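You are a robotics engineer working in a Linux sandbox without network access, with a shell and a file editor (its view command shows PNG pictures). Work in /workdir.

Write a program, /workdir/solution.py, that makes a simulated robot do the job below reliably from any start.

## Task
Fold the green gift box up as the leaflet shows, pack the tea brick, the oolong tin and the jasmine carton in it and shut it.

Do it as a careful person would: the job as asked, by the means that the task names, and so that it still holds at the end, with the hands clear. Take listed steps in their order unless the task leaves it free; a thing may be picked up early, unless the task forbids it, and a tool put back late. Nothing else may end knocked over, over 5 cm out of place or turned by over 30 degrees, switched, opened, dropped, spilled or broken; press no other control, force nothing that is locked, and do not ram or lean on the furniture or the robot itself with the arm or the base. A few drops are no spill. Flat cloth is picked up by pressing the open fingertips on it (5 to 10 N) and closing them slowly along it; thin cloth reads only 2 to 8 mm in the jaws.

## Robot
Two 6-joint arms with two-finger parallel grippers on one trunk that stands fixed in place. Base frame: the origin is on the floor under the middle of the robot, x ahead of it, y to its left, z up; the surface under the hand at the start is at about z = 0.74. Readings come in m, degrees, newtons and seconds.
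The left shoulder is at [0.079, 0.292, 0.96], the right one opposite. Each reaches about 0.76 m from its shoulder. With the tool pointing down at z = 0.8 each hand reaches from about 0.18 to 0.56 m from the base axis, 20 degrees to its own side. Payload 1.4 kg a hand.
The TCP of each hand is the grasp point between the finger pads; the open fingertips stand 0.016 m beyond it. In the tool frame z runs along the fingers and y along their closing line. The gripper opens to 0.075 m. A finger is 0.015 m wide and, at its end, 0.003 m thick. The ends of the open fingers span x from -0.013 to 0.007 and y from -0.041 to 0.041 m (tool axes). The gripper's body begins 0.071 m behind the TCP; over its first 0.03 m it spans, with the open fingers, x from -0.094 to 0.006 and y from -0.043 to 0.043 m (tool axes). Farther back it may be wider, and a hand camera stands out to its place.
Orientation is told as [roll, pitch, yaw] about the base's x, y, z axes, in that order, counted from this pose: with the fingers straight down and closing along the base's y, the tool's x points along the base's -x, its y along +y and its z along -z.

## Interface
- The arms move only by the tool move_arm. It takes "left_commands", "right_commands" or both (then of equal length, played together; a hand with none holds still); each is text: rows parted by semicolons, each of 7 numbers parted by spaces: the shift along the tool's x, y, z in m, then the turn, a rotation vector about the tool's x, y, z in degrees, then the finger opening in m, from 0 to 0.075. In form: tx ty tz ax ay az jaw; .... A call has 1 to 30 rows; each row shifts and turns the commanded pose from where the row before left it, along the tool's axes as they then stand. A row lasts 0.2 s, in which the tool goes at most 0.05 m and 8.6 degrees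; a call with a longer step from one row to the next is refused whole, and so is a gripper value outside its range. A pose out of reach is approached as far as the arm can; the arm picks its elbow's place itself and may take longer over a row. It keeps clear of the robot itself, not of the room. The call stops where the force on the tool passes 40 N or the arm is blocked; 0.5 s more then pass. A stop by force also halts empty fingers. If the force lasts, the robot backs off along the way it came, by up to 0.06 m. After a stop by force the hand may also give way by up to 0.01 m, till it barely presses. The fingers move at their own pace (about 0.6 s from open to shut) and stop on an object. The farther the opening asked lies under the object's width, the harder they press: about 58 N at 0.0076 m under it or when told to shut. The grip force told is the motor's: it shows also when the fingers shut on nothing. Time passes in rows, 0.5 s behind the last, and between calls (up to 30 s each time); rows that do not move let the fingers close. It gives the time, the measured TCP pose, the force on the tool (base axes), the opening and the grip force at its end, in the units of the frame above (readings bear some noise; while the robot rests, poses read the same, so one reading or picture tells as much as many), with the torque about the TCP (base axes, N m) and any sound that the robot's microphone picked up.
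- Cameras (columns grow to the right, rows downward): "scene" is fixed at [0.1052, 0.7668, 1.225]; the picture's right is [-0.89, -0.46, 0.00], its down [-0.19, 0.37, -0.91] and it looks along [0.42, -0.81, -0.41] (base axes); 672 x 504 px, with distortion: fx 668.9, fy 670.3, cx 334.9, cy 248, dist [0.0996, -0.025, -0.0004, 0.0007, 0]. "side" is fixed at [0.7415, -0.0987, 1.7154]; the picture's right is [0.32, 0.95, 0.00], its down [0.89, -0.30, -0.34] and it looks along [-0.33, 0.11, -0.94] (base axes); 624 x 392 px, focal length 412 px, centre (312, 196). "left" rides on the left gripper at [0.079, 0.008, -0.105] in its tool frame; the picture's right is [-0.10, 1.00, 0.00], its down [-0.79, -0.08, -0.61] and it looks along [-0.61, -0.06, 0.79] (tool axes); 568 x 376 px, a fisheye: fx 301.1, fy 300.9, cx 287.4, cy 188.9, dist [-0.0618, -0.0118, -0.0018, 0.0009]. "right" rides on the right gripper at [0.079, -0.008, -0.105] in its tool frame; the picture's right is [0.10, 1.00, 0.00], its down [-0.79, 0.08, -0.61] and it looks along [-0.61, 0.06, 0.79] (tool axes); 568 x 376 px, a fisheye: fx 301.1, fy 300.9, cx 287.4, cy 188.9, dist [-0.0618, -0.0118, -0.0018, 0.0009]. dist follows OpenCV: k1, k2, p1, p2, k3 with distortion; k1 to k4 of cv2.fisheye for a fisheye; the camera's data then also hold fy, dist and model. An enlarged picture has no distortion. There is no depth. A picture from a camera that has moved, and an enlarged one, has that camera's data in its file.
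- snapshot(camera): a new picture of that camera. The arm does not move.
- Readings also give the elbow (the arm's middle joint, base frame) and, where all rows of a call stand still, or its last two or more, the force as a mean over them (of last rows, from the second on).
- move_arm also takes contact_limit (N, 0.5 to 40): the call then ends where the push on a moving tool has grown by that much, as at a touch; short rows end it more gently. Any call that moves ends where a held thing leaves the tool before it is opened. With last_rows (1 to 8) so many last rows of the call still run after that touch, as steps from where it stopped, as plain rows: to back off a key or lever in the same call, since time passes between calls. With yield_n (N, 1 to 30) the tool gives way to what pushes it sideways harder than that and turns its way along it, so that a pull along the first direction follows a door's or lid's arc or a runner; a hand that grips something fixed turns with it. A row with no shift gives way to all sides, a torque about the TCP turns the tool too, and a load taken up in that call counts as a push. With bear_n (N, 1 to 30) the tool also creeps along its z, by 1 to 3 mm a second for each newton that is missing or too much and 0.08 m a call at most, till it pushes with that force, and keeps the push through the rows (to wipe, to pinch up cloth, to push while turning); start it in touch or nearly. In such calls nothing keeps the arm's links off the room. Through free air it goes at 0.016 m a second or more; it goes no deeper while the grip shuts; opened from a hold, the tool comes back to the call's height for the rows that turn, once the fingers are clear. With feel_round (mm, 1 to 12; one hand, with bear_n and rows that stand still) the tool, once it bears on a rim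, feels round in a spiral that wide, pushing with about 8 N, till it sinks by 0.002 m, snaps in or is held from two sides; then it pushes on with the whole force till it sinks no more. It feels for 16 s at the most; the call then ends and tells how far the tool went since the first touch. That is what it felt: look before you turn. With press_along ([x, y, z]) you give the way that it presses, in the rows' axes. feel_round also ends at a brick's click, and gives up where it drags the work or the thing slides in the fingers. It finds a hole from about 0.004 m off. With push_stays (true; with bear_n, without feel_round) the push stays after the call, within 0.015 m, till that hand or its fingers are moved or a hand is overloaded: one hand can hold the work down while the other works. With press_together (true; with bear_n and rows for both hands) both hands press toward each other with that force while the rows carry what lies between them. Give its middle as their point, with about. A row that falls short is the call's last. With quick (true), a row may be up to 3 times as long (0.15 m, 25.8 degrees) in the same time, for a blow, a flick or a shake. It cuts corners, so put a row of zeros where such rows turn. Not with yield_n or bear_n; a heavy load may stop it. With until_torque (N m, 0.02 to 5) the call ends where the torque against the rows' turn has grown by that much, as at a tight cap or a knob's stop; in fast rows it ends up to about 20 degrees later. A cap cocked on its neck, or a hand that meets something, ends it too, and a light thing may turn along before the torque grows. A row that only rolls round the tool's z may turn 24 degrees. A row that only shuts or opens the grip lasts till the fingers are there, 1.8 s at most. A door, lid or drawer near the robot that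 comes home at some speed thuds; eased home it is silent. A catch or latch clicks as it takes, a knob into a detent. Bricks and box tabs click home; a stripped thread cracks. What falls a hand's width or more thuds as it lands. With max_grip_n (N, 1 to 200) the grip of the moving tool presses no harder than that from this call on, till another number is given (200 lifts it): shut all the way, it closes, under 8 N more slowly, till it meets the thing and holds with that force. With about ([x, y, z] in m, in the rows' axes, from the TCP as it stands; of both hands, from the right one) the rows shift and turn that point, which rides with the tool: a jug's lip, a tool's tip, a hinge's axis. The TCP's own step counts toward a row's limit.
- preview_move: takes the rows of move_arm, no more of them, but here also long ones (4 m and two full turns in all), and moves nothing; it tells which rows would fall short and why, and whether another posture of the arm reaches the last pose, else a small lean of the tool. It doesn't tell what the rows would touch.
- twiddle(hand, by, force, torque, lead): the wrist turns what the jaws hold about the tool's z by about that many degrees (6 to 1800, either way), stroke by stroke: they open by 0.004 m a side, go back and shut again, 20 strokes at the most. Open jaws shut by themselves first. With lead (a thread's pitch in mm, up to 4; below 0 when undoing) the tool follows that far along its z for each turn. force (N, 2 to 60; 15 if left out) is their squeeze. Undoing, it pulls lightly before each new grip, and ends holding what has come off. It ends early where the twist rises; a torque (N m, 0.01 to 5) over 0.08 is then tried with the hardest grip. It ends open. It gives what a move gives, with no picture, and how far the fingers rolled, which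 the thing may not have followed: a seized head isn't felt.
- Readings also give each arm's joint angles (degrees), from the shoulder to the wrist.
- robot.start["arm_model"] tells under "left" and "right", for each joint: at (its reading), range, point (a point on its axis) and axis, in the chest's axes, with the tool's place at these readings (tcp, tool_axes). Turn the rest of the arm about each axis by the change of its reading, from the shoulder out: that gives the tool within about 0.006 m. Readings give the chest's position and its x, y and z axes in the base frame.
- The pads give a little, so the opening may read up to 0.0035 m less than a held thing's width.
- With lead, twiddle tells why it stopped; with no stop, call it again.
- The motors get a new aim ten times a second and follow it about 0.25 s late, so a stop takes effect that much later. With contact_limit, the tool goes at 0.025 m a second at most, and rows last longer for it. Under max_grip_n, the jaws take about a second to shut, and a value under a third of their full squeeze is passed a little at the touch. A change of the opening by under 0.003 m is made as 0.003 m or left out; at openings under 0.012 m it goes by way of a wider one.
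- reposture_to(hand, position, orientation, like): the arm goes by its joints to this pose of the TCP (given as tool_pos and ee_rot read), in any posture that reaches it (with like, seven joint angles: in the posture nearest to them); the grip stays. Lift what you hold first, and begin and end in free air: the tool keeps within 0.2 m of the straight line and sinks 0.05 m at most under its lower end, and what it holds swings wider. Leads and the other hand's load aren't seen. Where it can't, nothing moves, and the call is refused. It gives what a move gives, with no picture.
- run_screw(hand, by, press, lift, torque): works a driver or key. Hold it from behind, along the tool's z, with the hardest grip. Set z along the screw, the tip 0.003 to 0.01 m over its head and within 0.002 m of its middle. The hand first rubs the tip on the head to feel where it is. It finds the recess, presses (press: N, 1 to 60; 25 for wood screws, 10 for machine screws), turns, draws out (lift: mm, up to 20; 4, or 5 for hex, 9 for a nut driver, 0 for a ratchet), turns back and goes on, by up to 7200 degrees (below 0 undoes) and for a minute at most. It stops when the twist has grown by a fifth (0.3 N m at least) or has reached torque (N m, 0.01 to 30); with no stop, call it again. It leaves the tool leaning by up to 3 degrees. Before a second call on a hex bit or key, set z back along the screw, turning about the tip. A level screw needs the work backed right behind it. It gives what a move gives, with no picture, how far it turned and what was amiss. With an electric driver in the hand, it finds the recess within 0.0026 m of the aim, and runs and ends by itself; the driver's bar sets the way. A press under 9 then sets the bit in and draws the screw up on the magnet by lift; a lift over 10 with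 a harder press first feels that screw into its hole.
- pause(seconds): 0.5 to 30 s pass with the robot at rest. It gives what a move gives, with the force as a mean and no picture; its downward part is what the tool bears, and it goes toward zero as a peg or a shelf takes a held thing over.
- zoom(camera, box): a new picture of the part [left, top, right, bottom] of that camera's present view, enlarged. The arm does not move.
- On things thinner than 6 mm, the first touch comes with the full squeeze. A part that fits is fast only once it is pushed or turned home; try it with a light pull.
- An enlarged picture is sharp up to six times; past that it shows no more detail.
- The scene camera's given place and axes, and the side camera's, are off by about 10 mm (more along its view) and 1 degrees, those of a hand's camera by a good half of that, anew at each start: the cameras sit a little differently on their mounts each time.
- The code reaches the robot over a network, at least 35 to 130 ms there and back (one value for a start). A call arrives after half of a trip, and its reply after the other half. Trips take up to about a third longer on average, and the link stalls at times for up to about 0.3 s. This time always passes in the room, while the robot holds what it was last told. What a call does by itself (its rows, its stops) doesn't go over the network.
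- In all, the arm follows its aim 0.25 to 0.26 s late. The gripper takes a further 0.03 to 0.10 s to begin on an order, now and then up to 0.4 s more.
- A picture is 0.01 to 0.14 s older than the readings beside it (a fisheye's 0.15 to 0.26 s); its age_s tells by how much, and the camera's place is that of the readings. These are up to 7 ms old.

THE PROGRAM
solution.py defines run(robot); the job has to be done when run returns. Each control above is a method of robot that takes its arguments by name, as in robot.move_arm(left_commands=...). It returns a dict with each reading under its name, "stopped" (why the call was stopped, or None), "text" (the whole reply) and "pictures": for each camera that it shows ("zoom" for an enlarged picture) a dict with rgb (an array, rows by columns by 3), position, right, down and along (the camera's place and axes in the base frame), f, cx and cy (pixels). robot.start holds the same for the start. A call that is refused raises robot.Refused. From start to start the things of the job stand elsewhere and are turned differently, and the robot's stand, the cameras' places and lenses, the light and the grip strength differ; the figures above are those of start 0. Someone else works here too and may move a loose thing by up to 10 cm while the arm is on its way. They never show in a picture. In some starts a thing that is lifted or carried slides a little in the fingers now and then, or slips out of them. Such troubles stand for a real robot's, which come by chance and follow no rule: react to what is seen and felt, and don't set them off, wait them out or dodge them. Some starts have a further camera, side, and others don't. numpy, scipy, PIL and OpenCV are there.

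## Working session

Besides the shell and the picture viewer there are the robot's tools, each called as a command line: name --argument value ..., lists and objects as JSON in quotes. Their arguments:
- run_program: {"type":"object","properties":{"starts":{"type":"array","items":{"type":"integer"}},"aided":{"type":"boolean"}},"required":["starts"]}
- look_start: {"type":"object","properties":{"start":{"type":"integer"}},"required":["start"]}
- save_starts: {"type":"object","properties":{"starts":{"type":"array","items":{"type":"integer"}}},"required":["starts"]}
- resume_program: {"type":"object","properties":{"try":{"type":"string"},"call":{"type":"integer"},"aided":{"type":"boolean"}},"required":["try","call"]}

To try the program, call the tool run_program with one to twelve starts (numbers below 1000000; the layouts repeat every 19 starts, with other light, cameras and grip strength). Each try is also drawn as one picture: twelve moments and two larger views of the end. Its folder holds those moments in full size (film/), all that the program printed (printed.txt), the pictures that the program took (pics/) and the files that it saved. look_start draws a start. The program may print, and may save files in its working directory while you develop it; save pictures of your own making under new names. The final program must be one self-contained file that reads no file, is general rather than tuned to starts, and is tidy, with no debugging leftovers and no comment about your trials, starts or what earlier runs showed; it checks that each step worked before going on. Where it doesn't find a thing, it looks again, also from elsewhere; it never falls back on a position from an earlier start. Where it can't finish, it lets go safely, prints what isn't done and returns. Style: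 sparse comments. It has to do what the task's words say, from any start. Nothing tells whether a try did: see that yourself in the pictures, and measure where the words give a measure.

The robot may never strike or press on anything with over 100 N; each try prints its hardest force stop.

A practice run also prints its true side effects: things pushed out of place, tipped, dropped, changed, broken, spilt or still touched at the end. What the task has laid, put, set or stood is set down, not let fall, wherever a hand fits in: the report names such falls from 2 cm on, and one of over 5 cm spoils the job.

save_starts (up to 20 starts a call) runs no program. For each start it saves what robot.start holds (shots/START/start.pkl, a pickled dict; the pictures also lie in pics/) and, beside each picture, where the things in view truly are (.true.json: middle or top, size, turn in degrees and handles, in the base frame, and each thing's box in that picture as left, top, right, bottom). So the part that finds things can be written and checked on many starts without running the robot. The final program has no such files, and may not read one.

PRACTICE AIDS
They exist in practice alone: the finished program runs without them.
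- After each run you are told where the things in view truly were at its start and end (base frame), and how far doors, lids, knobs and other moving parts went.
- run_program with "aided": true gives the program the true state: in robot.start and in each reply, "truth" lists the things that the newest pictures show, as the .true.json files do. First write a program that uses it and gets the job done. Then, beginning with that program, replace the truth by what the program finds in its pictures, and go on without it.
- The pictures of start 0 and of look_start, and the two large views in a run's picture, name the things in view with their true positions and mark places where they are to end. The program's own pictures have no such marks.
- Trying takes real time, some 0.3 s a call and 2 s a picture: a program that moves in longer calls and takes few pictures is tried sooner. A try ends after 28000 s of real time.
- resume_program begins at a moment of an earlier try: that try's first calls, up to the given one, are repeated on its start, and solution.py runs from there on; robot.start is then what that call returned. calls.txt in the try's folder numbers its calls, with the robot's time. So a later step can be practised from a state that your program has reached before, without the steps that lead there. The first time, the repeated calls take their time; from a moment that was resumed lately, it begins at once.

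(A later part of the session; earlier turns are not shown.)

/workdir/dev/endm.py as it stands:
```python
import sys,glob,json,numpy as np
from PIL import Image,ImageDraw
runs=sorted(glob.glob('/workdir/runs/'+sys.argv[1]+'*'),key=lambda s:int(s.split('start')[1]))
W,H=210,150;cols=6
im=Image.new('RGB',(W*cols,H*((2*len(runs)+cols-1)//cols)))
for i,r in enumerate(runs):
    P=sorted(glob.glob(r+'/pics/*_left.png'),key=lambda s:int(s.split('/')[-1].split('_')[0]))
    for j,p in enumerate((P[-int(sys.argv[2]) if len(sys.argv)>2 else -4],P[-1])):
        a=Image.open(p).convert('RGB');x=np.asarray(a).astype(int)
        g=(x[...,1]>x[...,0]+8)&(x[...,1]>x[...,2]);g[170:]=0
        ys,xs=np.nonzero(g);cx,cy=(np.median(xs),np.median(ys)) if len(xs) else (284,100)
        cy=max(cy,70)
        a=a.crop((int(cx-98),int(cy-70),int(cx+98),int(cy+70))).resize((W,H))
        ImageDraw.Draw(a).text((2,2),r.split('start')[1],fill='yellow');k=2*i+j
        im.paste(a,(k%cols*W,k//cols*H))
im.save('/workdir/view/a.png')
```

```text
truly, at the start (base frame, m): green gift box middle [0.433, 0.088, 0.741], turned -45.0 degrees; tea brick middle [0.289, 0.392, 0.75], turned -87.0 degrees; green gift box inside top [0.436, 0.091, 0.743], turned -45.0 degrees; oolong tin middle [0.515, 0.417, 0.751], turned 96.0 degrees; jasmine carton middle [0.51, -0.273, 0.751], turned -119.0 degrees; green gift box left inner wall middle [0.302, 0.221, 0.741], turned to 0.0 degrees (shut 90.0, open 0.0); green gift box left wall top middle [0.325, 0.198, 0.741], turned to 0.0 degrees (shut 90.0, open 0.0); green gift box left outer wall middle [0.347, 0.175, 0.741], turned to -0.0 degrees (shut 90.0, open 0.0); green gift box left back ear middle [0.412, 0.226, 0.741], turned to 0.0 degrees (shut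 90.0, open 0.0); green gift box left front ear middle [0.295, 0.112, 0.741], turned to -0.0 degrees (shut 90.0, open 0.0); green gift box left lid wing middle [0.479, 0.277, 0.741], turned to 0.0 degrees (shut 90.0, open 0.0); green gift box back wall middle [0.493, 0.146, 0.741], turned to -0.0 degrees (shut 90.0, open 0.0); green gift box front wall middle [0.374, 0.03, 0.741], turned to 0.0 degrees (shut 90.0, open 0.0); green gift box lid middle [0.55, 0.203, 0.741], turned to -0.0 degrees (shut 90.0, open 0.0); green gift box tuck flap middle [0.606, 0.258, 0.741], turned to -0.0 degrees (shut 90.0, open 0.0); green gift box right back ear middle [0.571, 0.064, 0.741], turned to 0.0 degrees (shut 90.0, open 0.0)
truly, at the end (base frame, m): green gift box middle [0.365, -0.007, 0.742], turned -90.0 degrees; tea brick middle [0.378, 0.043, 0.753], turned -102.0 degrees; green gift box inside top [0.369, -0.007, 0.743], turned -90.0 degrees; oolong tin middle [0.371, 0.001, 0.754], turned 81.0 degrees; jasmine carton middle [0.373, -0.051, 0.754], turned -91.0 degrees; green gift box right wall top middle [0.365, -0.097, 0.8], turned to 82.9 degrees (shut 90.0, open 0.0); green gift box left wall top middle [0.364, 0.083, 0.799], turned to 95.0 degrees (shut 90.0, open 0.0); green gift box right lid wing middle [0.365, -0.089, 0.776], turned to 90.6 degrees (shut 90.0, open 0.0); green gift box right outer wall middle [0.365, -0.101, 0.771], turned to 89.6 degrees (shut 90.0, open 0.0); green gift box right front ear middle [0.334, -0.097, 0.769], turned to 89.5 degrees (shut 90.0, open 0.0); green gift box right inner wall middle [0.365, -0.094, 0.772], turned to 96.3 degrees (shut 90.0, open 0.0); green gift box left front ear middle [0.334, 0.083, 0.769], turned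 to 89.5 degrees (shut 90.0, open 0.0); green gift box left outer wall middle [0.364, 0.086, 0.771], turned to 89.6 degrees (shut 90.0, open 0.0); green gift box left lid wing middle [0.365, 0.075, 0.776], turned to 90.6 degrees (shut 90.0, open 0.0); green gift box right back ear middle [0.394, -0.097, 0.769], turned to 89.5 degrees (shut 90.0, open 0.0); green gift box left inner wall middle [0.364, 0.08, 0.77], turned to 85.3 degrees (shut 90.0, open 0.0)
truly, parts that move: green gift box left inner wall turns from 90 (shut) to 0 (open) degrees: 0 at the start, 0 to 107.9 on the way, 85.3 at the end; green gift box left wall top turns from 90 (shut) to 0 (open) degrees: 0 at the start, -0.2 to 98.4 on the way, 95 at the end; green gift box left outer wall turns from 90 (shut) to 0 (open) degrees: -0 at the start, -0 to 90.5 on the way, 89.6 at the end; green gift box left back ear turns from 90 (shut) to 0 (open) degrees: 0 at the start, -35.9 to 147.5 on the way, 89.5 at the end; green gift box left front ear turns from 90 (shut) to 0 (open) degrees: -0 at the start, -29.3 to 153 on the way, 89.5 at the end; green gift box left lid wing turns from 90 (shut) to 0 (open) degrees: 0 at the start, 0 to 153.2 on the way, 90.6 at the end; green gift box back wall turns from 90 (shut) to 0 (open) degrees: -0 at the start, -0 to 148.8 on the way, 91 at the end; green gift box front wall turns from 90 (shut) to 0 (open) degrees: 0 at the start, -0.3 to 148.9 on the way, 89.3 at the end
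The box is folded, packed and shut.

start 103: the program ran to its end; ended at 1105 s after 629 calls; force stops 0; side effects: none; picture: runs/095_start103/film.png
truly, at the start (base frame, m): green gift box middle [0.427, 0.009, 0.741], turned -89.0 degrees; tea brick middle [0.618, 0.309, 0.75], turned -127.0 degrees; green gift box inside top [0.431, 0.009, 0.743], turned -89.0 degrees; oolong tin middle [0.34, 0.336, 0.751], turned 2.0 degrees; jasmine carton middle [0.609, -0.303, 0.751], turned -91.0 degrees; green gift box right front ear middle [0.347, -0.106, 0.741], turned to -0.0 degrees (shut 90.0, open 0.0); green gift box left inner wall middle [0.424, 0.196, 0.741], turned to 0.0 degrees (shut 90.0, open 0.0); green gift box left front ear middle [0.343, 0.121, 0.741], turned to -0.0 degrees (shut 90.0, open 0.0); green gift box right outer wall middle [0.429, -0.113, 0.741], turned to -0.0 degrees (shut 90.0, open 0.0); green gift box front wall middle [0.344, 0.008, 0.741], turned to 0.0 degrees (shut 90.0, open 0.0); green gift box left wall top middle [0.424, 0.164, 0.741], turned to 0.0 degrees (shut 90.0, open 0.0); green gift box right wall top middle [0.43, -0.146, 0.741], turned to 0.0 degrees (shut 90.0, open 0.0); green gift box right inner wall middle [0.43, -0.177, 0.741], turned to 0.0 degrees (shut 90.0, open 0.0); green gift box left outer wall middle [0.425, 0.132, 0.741], turned to -0.0 degrees (shut 90.0, open 0.0); green gift box right back ear middle [0.511, -0.103, 0.741], turned to 0.0 degrees (shut 90.0, open 0.0); green gift box left back ear middle [0.507, 0.124, 0.741], turned to 0.0 degrees (shut 90.0, open 0.0)
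truly, at the end (base frame, m): green gift box middle [0.358, -0.01, 0.741], turned -89.0 degrees; tea brick middle [0.369, 0.042, 0.753], turned -102.0 degrees; green gift box inside top [0.362, -0.01, 0.743], turned -89.0 degrees; oolong tin middle [0.366, -0.001, 0.754], turned 84.0 degrees; jasmine carton middle [0.366, -0.053, 0.754], turned -88.0 degrees; green gift box right wall top middle [0.36, -0.1, 0.8], turned to 84.0 degrees (shut 90.0, open 0.0); green gift box left wall top middle [0.357, 0.08, 0.799], turned to 94.9 degrees (shut 90.0, open 0.0); green gift box right front ear middle [0.329, -0.101, 0.769], turned to 89.5 degrees (shut 90.0, open 0.0); green gift box right lid wing middle [0.361, -0.092, 0.776], turned to 90.2 degrees (shut 90.0, open 0.0); green gift box right outer wall middle [0.36, -0.104, 0.771], turned to 89.5 degrees (shut 90.0, open 0.0); green gift box right inner wall middle [0.36, -0.097, 0.772], turned to 95.3 degrees (shut 90.0, open 0.0); green gift box left outer wall middle [0.356, 0.083, 0.771], turned to 89.6 degrees (shut 90.0, open 0.0); green gift box left front ear middle [0.326, 0.079, 0.769], turned to 89.5 degrees (shut 90.0, open 0.0); green gift box left lid wing middle [0.358, 0.072, 0.776], turned to 88.7 degrees (shut 90.0, open 0.0); green gift box right back ear middle [0.39, -0.1, 0.769], turned to 89.5 degrees (shut 90.0, open 0.0); green gift box left inner wall middle [0.357, 0.077, 0.77], turned to 85.3 degrees (shut 90.0, open 0.0)
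truly, parts that move: green gift box right front ear turns from 90 (shut) to 0 (open) degrees: -0 at the start, -31.9 to 146.8 on the way, 89.5 at the end; green gift box left inner wall turns from 90 (shut) to 0 (open) degrees: 0 at the start, 0 to 110.8 on the way, 85.3 at the end; green gift box left front ear turns from 90 (shut) to 0 (open) degrees: -0 at the start, -31.9 to 151.7 on the way, 89.5 at the end; green gift box right outer wall turns from 90 (shut) to 0 (open) degrees: -0 at the start, -0 to 90.5 on the way, 89.5 at the end; green gift box front wall turns from 90 (shut) to 0 (open) degrees: 0 at the start, 0 to 149.6 on the way, 89.4 at the end; green gift box left wall top turns from 90 (shut) to 0 (open) degrees: 0 at the start, 0 to 98.2 on the way, 94.9 at the end; green gift box right wall top turns from 90 (shut) to 0 (open) degrees: 0 at the start, 0 to 98.4 on the way, 84 at the end; green gift box right inner wall turns from 90 (shut) to 0 (open) degrees: 0 at the start, -0.1 to 98.2 on the way, 95.3 at the end
The box is folded, packed and shut.

start 107: the program ran to its end; ended at 1078 s after 621 calls; force stops 0; side effects: none; picture: runs/095_start107/film.png
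truly, at the start (base frame, m): green gift box middle [0.44, -0.048, 0.741], turned -104.0 degrees; tea brick middle [0.539, 0.261, 0.75], turned -2.0 degrees; green gift box inside top [0.444, -0.048, 0.743], turned -104.0 degrees; oolong tin middle [0.648, 0.217, 0.751], turned 87.0 degrees; jasmine carton middle [0.554, -0.305, 0.751], turned -167.0 degrees; green gift box right front ear middle [0.334, -0.139, 0.741], turned to -0.0 degrees (shut 90.0, open 0.0); green gift box right wall top middle [0.404, -0.198, 0.741], turned to 0.0 degrees (shut 90.0, open 0.0); green gift box right outer wall middle [0.412, -0.167, 0.741], turned to -0.0 degrees (shut 90.0, open 0.0); green gift box right inner wall middle [0.397, -0.229, 0.741], turned to 0.0 degrees (shut 90.0, open 0.0); green gift box right back ear middle [0.493, -0.177, 0.741], turned to 0.0 degrees (shut 90.0, open 0.0); green gift box front wall middle [0.36, -0.028, 0.741], turned to 0.0 degrees (shut 90.0, open 0.0); green gift box back wall middle [0.521, -0.067, 0.741], turned to -0.0 degrees (shut 90.0, open 0.0); green gift box left front ear middle [0.388, 0.082, 0.741], turned to -0.0 degrees (shut 90.0, open 0.0); green gift box right lid wing middle [0.577, -0.187, 0.741], turned to 0.0 degrees (shut 90.0, open 0.0); green gift box lid middle [0.6, -0.086, 0.741], turned to -0.0 degrees (shut 90.0, open 0.0); green gift box left outer wall middle [0.469, 0.072, 0.741], turned to -0.0 degrees (shut 90.0, open 0.0)
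truly, at the end (base frame, m): green gift box middle [0.378, -0.01, 0.741], turned -89.0 degrees; tea brick middle [0.389, 0.043, 0.753], turned -99.0 degrees; green gift box inside top [0.382, -0.01, 0.743], turned -89.0 degrees; oolong tin middle [0.384, -0.001, 0.754], turned 85.0 degrees; jasmine carton middle [0.375, -0.053, 0.754], turned -89.0 degrees; green gift box left wall top middle [0.375, 0.08, 0.799], turned to 94.9 degrees (shut 90.0, open 0.0); green gift box right wall top middle [0.38, -0.1, 0.8], turned to 81.5 degrees (shut 90.0, open 0.0); green gift box left front ear middle [0.345, 0.08, 0.769], turned to 89.5 degrees (shut 90.0, open 0.0); green gift box left outer wall middle [0.375, 0.084, 0.771], turned to 89.6 degrees (shut 90.0, open 0.0); green gift box left lid wing middle [0.376, 0.073, 0.776], turned to 88.5 degrees (shut 90.0, open 0.0); green gift box right front ear middle [0.349, -0.101, 0.769], turned to 89.5 degrees (shut 90.0, open 0.0); green gift box right outer wall middle [0.38, -0.103, 0.771], turned to 89.6 degrees (shut 90.0, open 0.0); green gift box right lid wing middle [0.38, -0.091, 0.776], turned to 92.8 degrees (shut 90.0, open 0.0); green gift box left inner wall middle [0.375, 0.077, 0.77], turned to 85.3 degrees (shut 90.0, open 0.0); green gift box right inner wall middle [0.38, -0.096, 0.772], turned to 97.7 degrees (shut 90.0, open 0.0); green gift box left back ear middle [0.405, 0.081, 0.769], turned to 89.5 degrees (shut 90.0, open 0.0)
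truly, parts that move: green gift box right front ear turns from 90 (shut) to 0 (open) degrees: -0 at the start, -27.8 to 146 on the way, 89.5 at the end; green gift box right wall top turns from 90 (shut) to 0 (open) degrees: 0 at the start, 0 to 98.2 on the way, 81.5 at the end; green gift box right outer wall turns from 90 (shut) to 0 (open) degrees: -0 at the start, -0.1 to 90.5 on the way, 89.6 at the end; green gift box right inner wall turns from 90 (shut) to 0 (open) degrees: 0 at the start, 0 to 107 on the way, 97.7 at the end; green gift box right back ear turns from 90 (shut) to 0 (open) degrees: 0 at the start, -37.1 to 154.7 on the way, 89.5 at the end; green gift box front wall turns from 90 (shut) to 0 (open) degrees: 0 at the start, 0 to 148.4 on the way, 89.3 at the end; green gift box back wall turns from 90 (shut) to 0 (open) degrees: -0 at the start, -0 to 149.1 on the way, 91 at the end; green gift box left front ear turns from 90 (shut) to 0 (open) degrees: -0 at the start, -27.8 to 150.1 on the way, 89.5 at the end
The box is folded, packed and shut.

start 108: the program ran to its end; ended at 1149 s after 679 calls; force stops 0; side effects: none; picture: runs/095_start108/film.png
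truly, at the start (base frame, m): green gift box middle [0.313, 0.107, 0.741], turned -73.0 degrees; tea brick middle [0.397, 0.357, 0.75], turned 27.0 degrees; green gift box inside top [0.317, 0.108, 0.743], turned -73.0 degrees; oolong tin middle [0.367, 0.449, 0.751], turned 110.0 degrees; jasmine carton middle [0.342, -0.178, 0.751], turned -150.0 degrees; green gift box right front ear middle [0.267, -0.025, 0.741], turned to -0.0 degrees (shut 90.0, open 0.0); green gift box right outer wall middle [0.348, -0.011, 0.741], turned to -0.0 degrees (shut 90.0, open 0.0); green gift box right wall top middle [0.357, -0.042, 0.741], turned to 0.0 degrees (shut 90.0, open 0.0); green gift box front wall middle [0.234, 0.083, 0.741], turned to 0.0 degrees (shut 90.0, open 0.0); green gift box right inner wall middle [0.366, -0.072, 0.741], turned to 0.0 degrees (shut 90.0, open 0.0); green gift box left inner wall middle [0.26, 0.286, 0.741], turned to 0.0 degrees (shut 90.0, open 0.0); green gift box left wall top middle [0.269, 0.255, 0.741], turned to 0.0 degrees (shut 90.0, open 0.0); green gift box right back ear middle [0.424, 0.021, 0.741], turned to 0.0 degrees (shut 90.0, open 0.0); green gift box left outer wall middle [0.278, 0.224, 0.741], turned to -0.0 degrees (shut 90.0, open 0.0); green gift box back wall middle [0.393, 0.13, 0.741], turned to -0.0 degrees (shut 90.0, open 0.0); green gift box left back ear middle [0.359, 0.239, 0.741], turned to 0.0 degrees (shut 90.0, open 0.0)
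truly, at the end (base frame, m): green gift box middle [0.37, 0.013, 0.741], turned -86.0 degrees; tea brick middle [0.378, 0.066, 0.753], turned 84.0 degrees; oolong tin middle [0.377, 0.024, 0.754], turned 86.0 degrees; jasmine carton middle [0.385, -0.026, 0.754], turned -85.0 degrees; green gift box left wall top middle [0.364, 0.103, 0.799], turned to 94.1 degrees (shut 90.0, open 0.0); green gift box right wall top middle [0.377, -0.077, 0.8], turned to 81.8 degrees (shut 90.0, open 0.0); green gift box left front ear middle [0.333, 0.101, 0.769], turned to 89.5 degrees (shut 90.0, open 0.0); green gift box left outer wall middle [0.363, 0.106, 0.771], turned to 89.5 degrees (shut 90.0, open 0.0); green gift box left lid wing middle [0.365, 0.095, 0.776], turned to 90.3 degrees (shut 90.0, open 0.0); green gift box left inner wall middle [0.364, 0.099, 0.771], turned to 85.2 degrees (shut 90.0, open 0.0); green gift box right front ear middle [0.346, -0.079, 0.769], turned to 89.5 degrees (shut 90.0, open 0.0); green gift box right outer wall middle [0.377, -0.08, 0.771], turned to 89.6 degrees (shut 90.0, open 0.0); green gift box right lid wing middle [0.377, -0.068, 0.776], turned to 91.4 degrees (shut 90.0, open 0.0); green gift box left back ear middle [0.393, 0.105, 0.769], turned to 89.5 degrees (shut 90.0, open 0.0); green gift box right inner wall middle [0.376, -0.073, 0.772], turned to 97.4 degrees (shut 90.0, open 0.0); green gift box right back ear middle [0.406, -0.075, 0.769], turned to 89.5 degrees (shut 90.0, open 0.0)
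truly, parts that move: green gift box right front ear turns from 90 (shut) to 0 (open) degrees: -0 at the start, -27.8 to 146.2 on the way, 89.5 at the end; green gift box right outer wall turns from 90 (shut) to 0 (open) degrees: -0 at the start, -0 to 90.4 on the way, 89.6 at the end; green gift box right wall top turns from 90 (shut) to 0 (open) degrees: 0 at the start, -0.1 to 98.4 on the way, 81.8 at the end; green gift box front wall turns from 90 (shut) to 0 (open) degrees: 0 at the start, 0 to 148.5 on the way, 89.3 at the end; green gift box right inner wall turns from 90 (shut) to 0 (open) degrees: 0 at the start, 0 to 110.3 on the way, 97.4 at the end; green gift box left inner wall turns from 90 (shut) to 0 (open) degrees: 0 at the start, -0.3 to 99.9 on the way, 85.2 at the end; green gift box left wall top turns from 90 (shut) to 0 (open) degrees: 0 at the start, -0.4 to 98.5 on the way, 94.1 at the end; green gift box right back ear turns from 90 (shut) to 0 (open) degrees: 0 at the start, -53.3 to 151.6 on the way, 89.5 at the end
The box is folded, packed and shut.

start 112: the program ran to its end; ended at 1129 s after 652 calls; force stops 0; side effects: none; picture: runs/095_start112/film.png
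truly, at the start (base frame, m): green gift box middle [0.358, 0.034, 0.741], turned -125.0 degrees; tea brick middle [0.282, 0.348, 0.75], turned -100.0 degrees; green gift box inside top [0.362, 0.031, 0.743], turned -125.0 degrees; oolong tin middle [0.38, 0.381, 0.751], turned 112.0 degrees; jasmine carton middle [0.331, -0.223, 0.751], turned -103.0 degrees; green gift box right outer wall middle [0.287, -0.066, 0.741], turned to -0.0 degrees (shut 90.0, open 0.0); green gift box right front ear middle [0.226, -0.012, 0.741], turned to -0.0 degrees (shut 90.0, open 0.0); green gift box right wall top middle [0.269, -0.093, 0.741], turned to 0.0 degrees (shut 90.0, open 0.0); green gift box right inner wall middle [0.25, -0.118, 0.741], turned to 0.0 degrees (shut 90.0, open 0.0); green gift box front wall middle [0.291, 0.082, 0.741], turned to 0.0 degrees (shut 90.0, open 0.0); green gift box right back ear middle [0.359, -0.106, 0.741], turned to 0.0 degrees (shut 90.0, open 0.0); green gift box back wall middle [0.426, -0.015, 0.741], turned to -0.0 degrees (shut 90.0, open 0.0); green gift box right lid wing middle [0.433, -0.146, 0.741], turned to 0.0 degrees (shut 90.0, open 0.0); green gift box left front ear middle [0.358, 0.174, 0.741], turned to -0.0 degrees (shut 90.0, open 0.0); green gift box lid middle [0.492, -0.062, 0.741], turned to -0.0 degrees (shut 90.0, open 0.0); green gift box left outer wall middle [0.429, 0.133, 0.741], turned to -0.0 degrees (shut 90.0, open 0.0)
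truly, at the end (base frame, m): green gift box middle [0.369, -0.01, 0.741], turned -89.0 degrees; tea brick middle [0.381, 0.042, 0.753], turned -97.0 degrees; oolong tin middle [0.377, -0.001, 0.754], turned 85.0 degrees; jasmine carton middle [0.375, -0.053, 0.754], turned -90.0 degrees; green gift box right wall top middle [0.37, -0.1, 0.8], turned to 81.4 degrees (shut 90.0, open 0.0); green gift box left wall top middle [0.368, 0.081, 0.799], turned to 91.5 degrees (shut 90.0, open 0.0); green gift box right front ear middle [0.34, -0.1, 0.769], turned to 89.5 degrees (shut 90.0, open 0.0); green gift box right outer wall middle [0.37, -0.103, 0.771], turned to 89.6 degrees (shut 90.0, open 0.0); green gift box right lid wing middle [0.371, -0.091, 0.776], turned to 91.1 degrees (shut 90.0, open 0.0); green gift box right inner wall middle [0.37, -0.096, 0.772], turned to 97.9 degrees (shut 90.0, open 0.0); green gift box left outer wall middle [0.368, 0.084, 0.771], turned to 89.5 degrees (shut 90.0, open 0.0); green gift box left lid wing middle [0.369, 0.071, 0.776], turned to 93.3 degrees (shut 90.0, open 0.0); green gift box left front ear middle [0.337, 0.08, 0.769], turned to 89.5 degrees (shut 90.0, open 0.0); green gift box left inner wall middle [0.368, 0.077, 0.771], turned to 87.8 degrees (shut 90.0, open 0.0); green gift box left back ear middle [0.398, 0.081, 0.769], turned to 89.5 degrees (shut 90.0, open 0.0); green gift box lid middle [0.37, -0.01, 0.797], turned to 91.5 degrees (shut 90.0, open 0.0)
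truly, parts that move: green gift box right outer wall turns from 90 (shut) to 0 (open) degrees: -0 at the start, -0 to 90.5 on the way, 89.6 at the end; green gift box right front ear turns from 90 (shut) to 0 (open) degrees: -0 at the start, -24.7 to 144.5 on the way, 89.5 at the end; green gift box right wall top turns from 90 (shut) to 0 (open) degrees: 0 at the start, 0 to 93.6 on the way, 81.4 at the end; green gift box right inner wall turns from 90 (shut) to 0 (open) degrees: 0 at the start, 0 to 112.3 on the way, 97.9 at the end; green gift box front wall turns from 90 (shut) to 0 (open) degrees: 0 at the start, 0 to 147 on the way, 89.3 at the end; green gift box right back ear turns from 90 (shut) to 0 (open) degrees: 0 at the start, -32.6 to 149.1 on the way, 89.5 at the end; green gift box back wall turns from 90 (shut) to 0 (open) degrees: -0 at the start, -0.1 to 148 on the way, 91 at the end; green gift box right lid wing turns from 90 (shut) to 0 (open) degrees: 0 at the start, 0 to 154.1 on the way, 91.1 at the end
The box is folded, packed and shut.

start 119: the program ran to its end; ended at 1130 s after 632 calls; force stops 0; side effects: none; picture: runs/095_start119/film.png
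truly, at the start (base frame, m): green gift box middle [0.446, 0.052, 0.741], turned -73.0 degrees; tea brick middle [0.381, 0.357, 0.75], turned 10.0 degrees; green gift box inside top [0.45, 0.053, 0.743], turned -73.0 degrees; oolong tin middle [0.604, 0.382, 0.751], turned 175.0 degrees; jasmine carton middle [0.427, -0.235, 0.751], turned 30.0 degrees; green gift box front wall middle [0.367, 0.028, 0.741], turned to 0.0 degrees (shut 90.0, open 0.0); green gift box right front ear middle [0.401, -0.08, 0.741], turned to -0.0 degrees (shut 90.0, open 0.0); green gift box left front ear middle [0.335, 0.137, 0.741], turned to -0.0 degrees (shut 90.0, open 0.0); green gift box right outer wall middle [0.482, -0.065, 0.741], turned to -0.0 degrees (shut 90.0, open 0.0); green gift box right wall top middle [0.491, -0.096, 0.741], turned to 0.0 degrees (shut 90.0, open 0.0); green gift box right inner wall middle [0.501, -0.126, 0.741], turned to 0.0 degrees (shut 90.0, open 0.0); green gift box left outer wall middle [0.41, 0.169, 0.741], turned to -0.0 degrees (shut 90.0, open 0.0); green gift box left wall top middle [0.401, 0.2, 0.741], turned to 0.0 degrees (shut 90.0, open 0.0); green gift box back wall middle [0.526, 0.076, 0.741], turned to -0.0 degrees (shut 90.0, open 0.0); green gift box right back ear middle [0.557, -0.033, 0.741], turned to 0.0 degrees (shut 90.0, open 0.0); green gift box left inner wall middle [0.392, 0.231, 0.741], turned to 0.0 degrees (shut 90.0, open 0.0)
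truly, at the end (base frame, m): green gift box middle [0.349, -0.011, 0.741], turned -89.0 degrees; tea brick middle [0.359, 0.039, 0.753], turned 84.0 degrees; oolong tin middle [0.355, -0.005, 0.754], turned 86.0 degrees; jasmine carton middle [0.355, -0.055, 0.754], turned 91.0 degrees; green gift box right wall top middle [0.351, -0.101, 0.8], turned to 83.4 degrees (shut 90.0, open 0.0); green gift box left wall top middle [0.347, 0.079, 0.799], turned to 94.9 degrees (shut 90.0, open 0.0); green gift box right lid wing middle [0.352, -0.093, 0.776], turned to 89.0 degrees (shut 90.0, open 0.0); green gift box right front ear middle [0.32, -0.102, 0.769], turned to 89.5 degrees (shut 90.0, open 0.0); green gift box right outer wall middle [0.351, -0.105, 0.771], turned to 89.6 degrees (shut 90.0, open 0.0); green gift box right inner wall middle [0.351, -0.097, 0.772], turned to 95.9 degrees (shut 90.0, open 0.0); green gift box left outer wall middle [0.347, 0.082, 0.771], turned to 89.6 degrees (shut 90.0, open 0.0); green gift box left lid wing middle [0.348, 0.071, 0.776], turned to 90.1 degrees (shut 90.0, open 0.0); green gift box left front ear middle [0.317, 0.078, 0.769], turned to 89.5 degrees (shut 90.0, open 0.0); green gift box right back ear middle [0.381, -0.101, 0.769], turned to 89.5 degrees (shut 90.0, open 0.0); green gift box left inner wall middle [0.347, 0.076, 0.77], turned to 85.3 degrees (shut 90.0, open 0.0); green gift box left back ear middle [0.377, 0.08, 0.769], turned to 89.5 degrees (shut 90.0, open 0.0)
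truly, parts that move: green gift box front wall turns from 90 (shut) to 0 (open) degrees: 0 at the start, 0 to 149.5 on the way, 89.3 at the end; green gift box right front ear turns from 90 (shut) to 0 (open) degrees: -0 at the start, -31.7 to 143.4 on the way, 89.5 at the end; green gift box left front ear turns from 90 (shut) to 0 (open) degrees: -0 at the start, -31.7 to 151.9 on the way, 89.5 at the end; green gift box right outer wall turns from 90 (shut) to 0 (open) degrees: -0 at the start, -0.2 to 90.4 on the way, 89.6 at the end; green gift box right wall top turns from 90 (shut) to 0 (open) degrees: 0 at the start, 0 to 98.3 on the way, 83.4 at the end; green gift box right inner wall turns from 90 (shut) to 0 (open) degrees: 0 at the start, 0 to 109.3 on the way, 95.9 at the end; green gift box left outer wall turns from 90 (shut) to 0 (open) degrees: -0 at the start, -0 to 90.4 on the way, 89.6 at the end; green gift box left wall top turns from 90 (shut) to 0 (open) degrees: 0 at the start, -0.8 to 98.3 on the way, 94.9 at the end
The box is folded, packed and shut.

start 122: the program ran to its end; ended at 1190 s after 671 calls; force stops 0; side effects: none; picture: runs/095_start122/film.png
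truly, at the start (base frame, m): green gift box middle [0.427, 0.009, 0.741], turned -89.0 degrees; tea brick middle [0.618, 0.309, 0.75], turned -127.0 degrees; green gift box inside top [0.431, 0.009, 0.743], turned -89.0 degrees; oolong tin middle [0.34, 0.336, 0.751], turned 2.0 degrees; jasmine carton middle [0.609, -0.303, 0.751], turned -91.0 degrees; green gift box right front ear middle [0.347, -0.106, 0.741], turned to -0.0 degrees (shut 90.0, open 0.0); green gift box right outer wall middle [0.429, -0.113, 0.741], turned to -0.0 degrees (shut 90.0, open 0.0); green gift box front wall middle [0.344, 0.008, 0.741], turned to 0.0 degrees (shut 90.0, open 0.0); green gift box right wall top middle [0.43, -0.146, 0.741], turned to 0.0 degrees (shut 90.0, open 0.0); green gift box right inner wall middle [0.43, -0.177, 0.741], turned to 0.0 degrees (shut 90.0, open 0.0); green gift box left front ear middle [0.343, 0.121, 0.741], turned to -0.0 degrees (shut 90.0, open 0.0); green gift box left inner wall middle [0.424, 0.196, 0.741], turned to 0.0 degrees (shut 90.0, open 0.0); green gift box left wall top middle [0.424, 0.164, 0.741], turned to 0.0 degrees (shut 90.0, open 0.0); green gift box left outer wall middle [0.425, 0.132, 0.741], turned to -0.0 degrees (shut 90.0, open 0.0); green gift box right back ear middle [0.511, -0.103, 0.741], turned to 0.0 degrees (shut 90.0, open 0.0); green gift box left back ear middle [0.507, 0.124, 0.741], turned to 0.0 degrees (shut 90.0, open 0.0)
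truly, at the end (base frame, m): green gift box middle [0.356, -0.013, 0.741], turned -88.0 degrees; tea brick middle [0.365, 0.039, 0.753], turned -96.0 degrees; green gift box inside top [0.36, -0.013, 0.743], turned -88.0 degrees; oolong tin middle [0.363, -0.005, 0.754], turned 84.0 degrees; jasmine carton middle [0.355, -0.056, 0.754], turned -88.0 degrees; green gift box right wall top middle [0.359, -0.103, 0.8], turned to 81.9 degrees (shut 90.0, open 0.0); green gift box left wall top middle [0.352, 0.077, 0.799], turned to 94.9 degrees (shut 90.0, open 0.0); green gift box right front ear middle [0.329, -0.104, 0.769], turned to 89.5 degrees (shut 90.0, open 0.0); green gift box right lid wing middle [0.36, -0.095, 0.776], turned to 89.9 degrees (shut 90.0, open 0.0); green gift box right outer wall middle [0.359, -0.107, 0.771], turned to 89.6 degrees (shut 90.0, open 0.0); green gift box right inner wall middle [0.359, -0.099, 0.772], turned to 97.3 degrees (shut 90.0, open 0.0); green gift box left outer wall middle [0.352, 0.08, 0.771], turned to 89.6 degrees (shut 90.0, open 0.0); green gift box left front ear middle [0.322, 0.076, 0.769], turned to 89.5 degrees (shut 90.0, open 0.0); green gift box left lid wing middle [0.353, 0.068, 0.776], turned to 92.2 degrees (shut 90.0, open 0.0); green gift box left inner wall middle [0.352, 0.074, 0.77], turned to 85.4 degrees (shut 90.0, open 0.0); green gift box left back ear middle [0.382, 0.078, 0.769], turned to 89.5 degrees (shut 90.0, open 0.0)
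truly, parts that move: green gift box right front ear turns from 90 (shut) to 0 (open) degrees: -0 at the start, -30.1 to 146.3 on the way, 89.5 at the end; green gift box right outer wall turns from 90 (shut) to 0 (open) degrees: -0 at the start, -0 to 90.4 on the way, 89.6 at the end; green gift box front wall turns from 90 (shut) to 0 (open) degrees: 0 at the start, 0 to 149.1 on the way, 89.3 at the end; green gift box right wall top turns from 90 (shut) to 0 (open) degrees: 0 at the start, 0 to 98.5 on the way, 81.9 at the end; green gift box right inner wall turns from 90 (shut) to 0 (open) degrees: 0 at the start, 0 to 111 on the way, 97.3 at the end; green gift box left front ear turns from 90 (shut) to 0 (open) degrees: -0 at the start, -30.1 to 153.2 on the way, 89.5 at the end; green gift box left inner wall turns from 90 (shut) to 0 (open) degrees: 0 at the start, 0 to 109.6 on the way, 85.4 at the end; green gift box left wall top turns from 90 (shut) to 0 (open) degrees: 0 at the start, 0 to 98.4 on the way, 94.9 at the end
The box is folded, packed and shut.
```

```bash
cd /workdir/dev; python3 endm.py 095 4; cmp ../solution.py ../bak5/solution_clean_094.py && cmp ../solution.py ../runs/095_start122/solution.py && echo same; for s in 094_start91 094_start92 094_start94 095_start108 095_start101; do echo $s $(grep -c . ../runs/$s/calls.txt) $(grep -v -E "move_arm|pause|snapshot|zoom" ../runs/$s/calls.txt | head -2); done
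```

```text
same
094_start91 697
094_start92 721
094_start94 710
095_start108 679
095_start101 639
```

View /workdir/view/a.png

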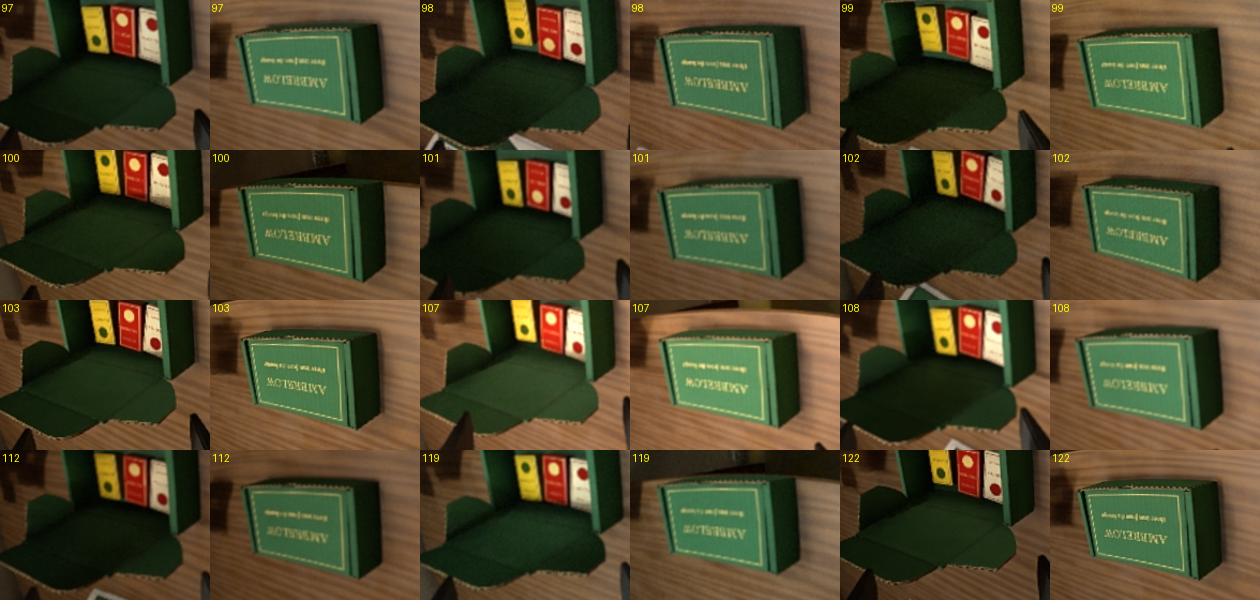

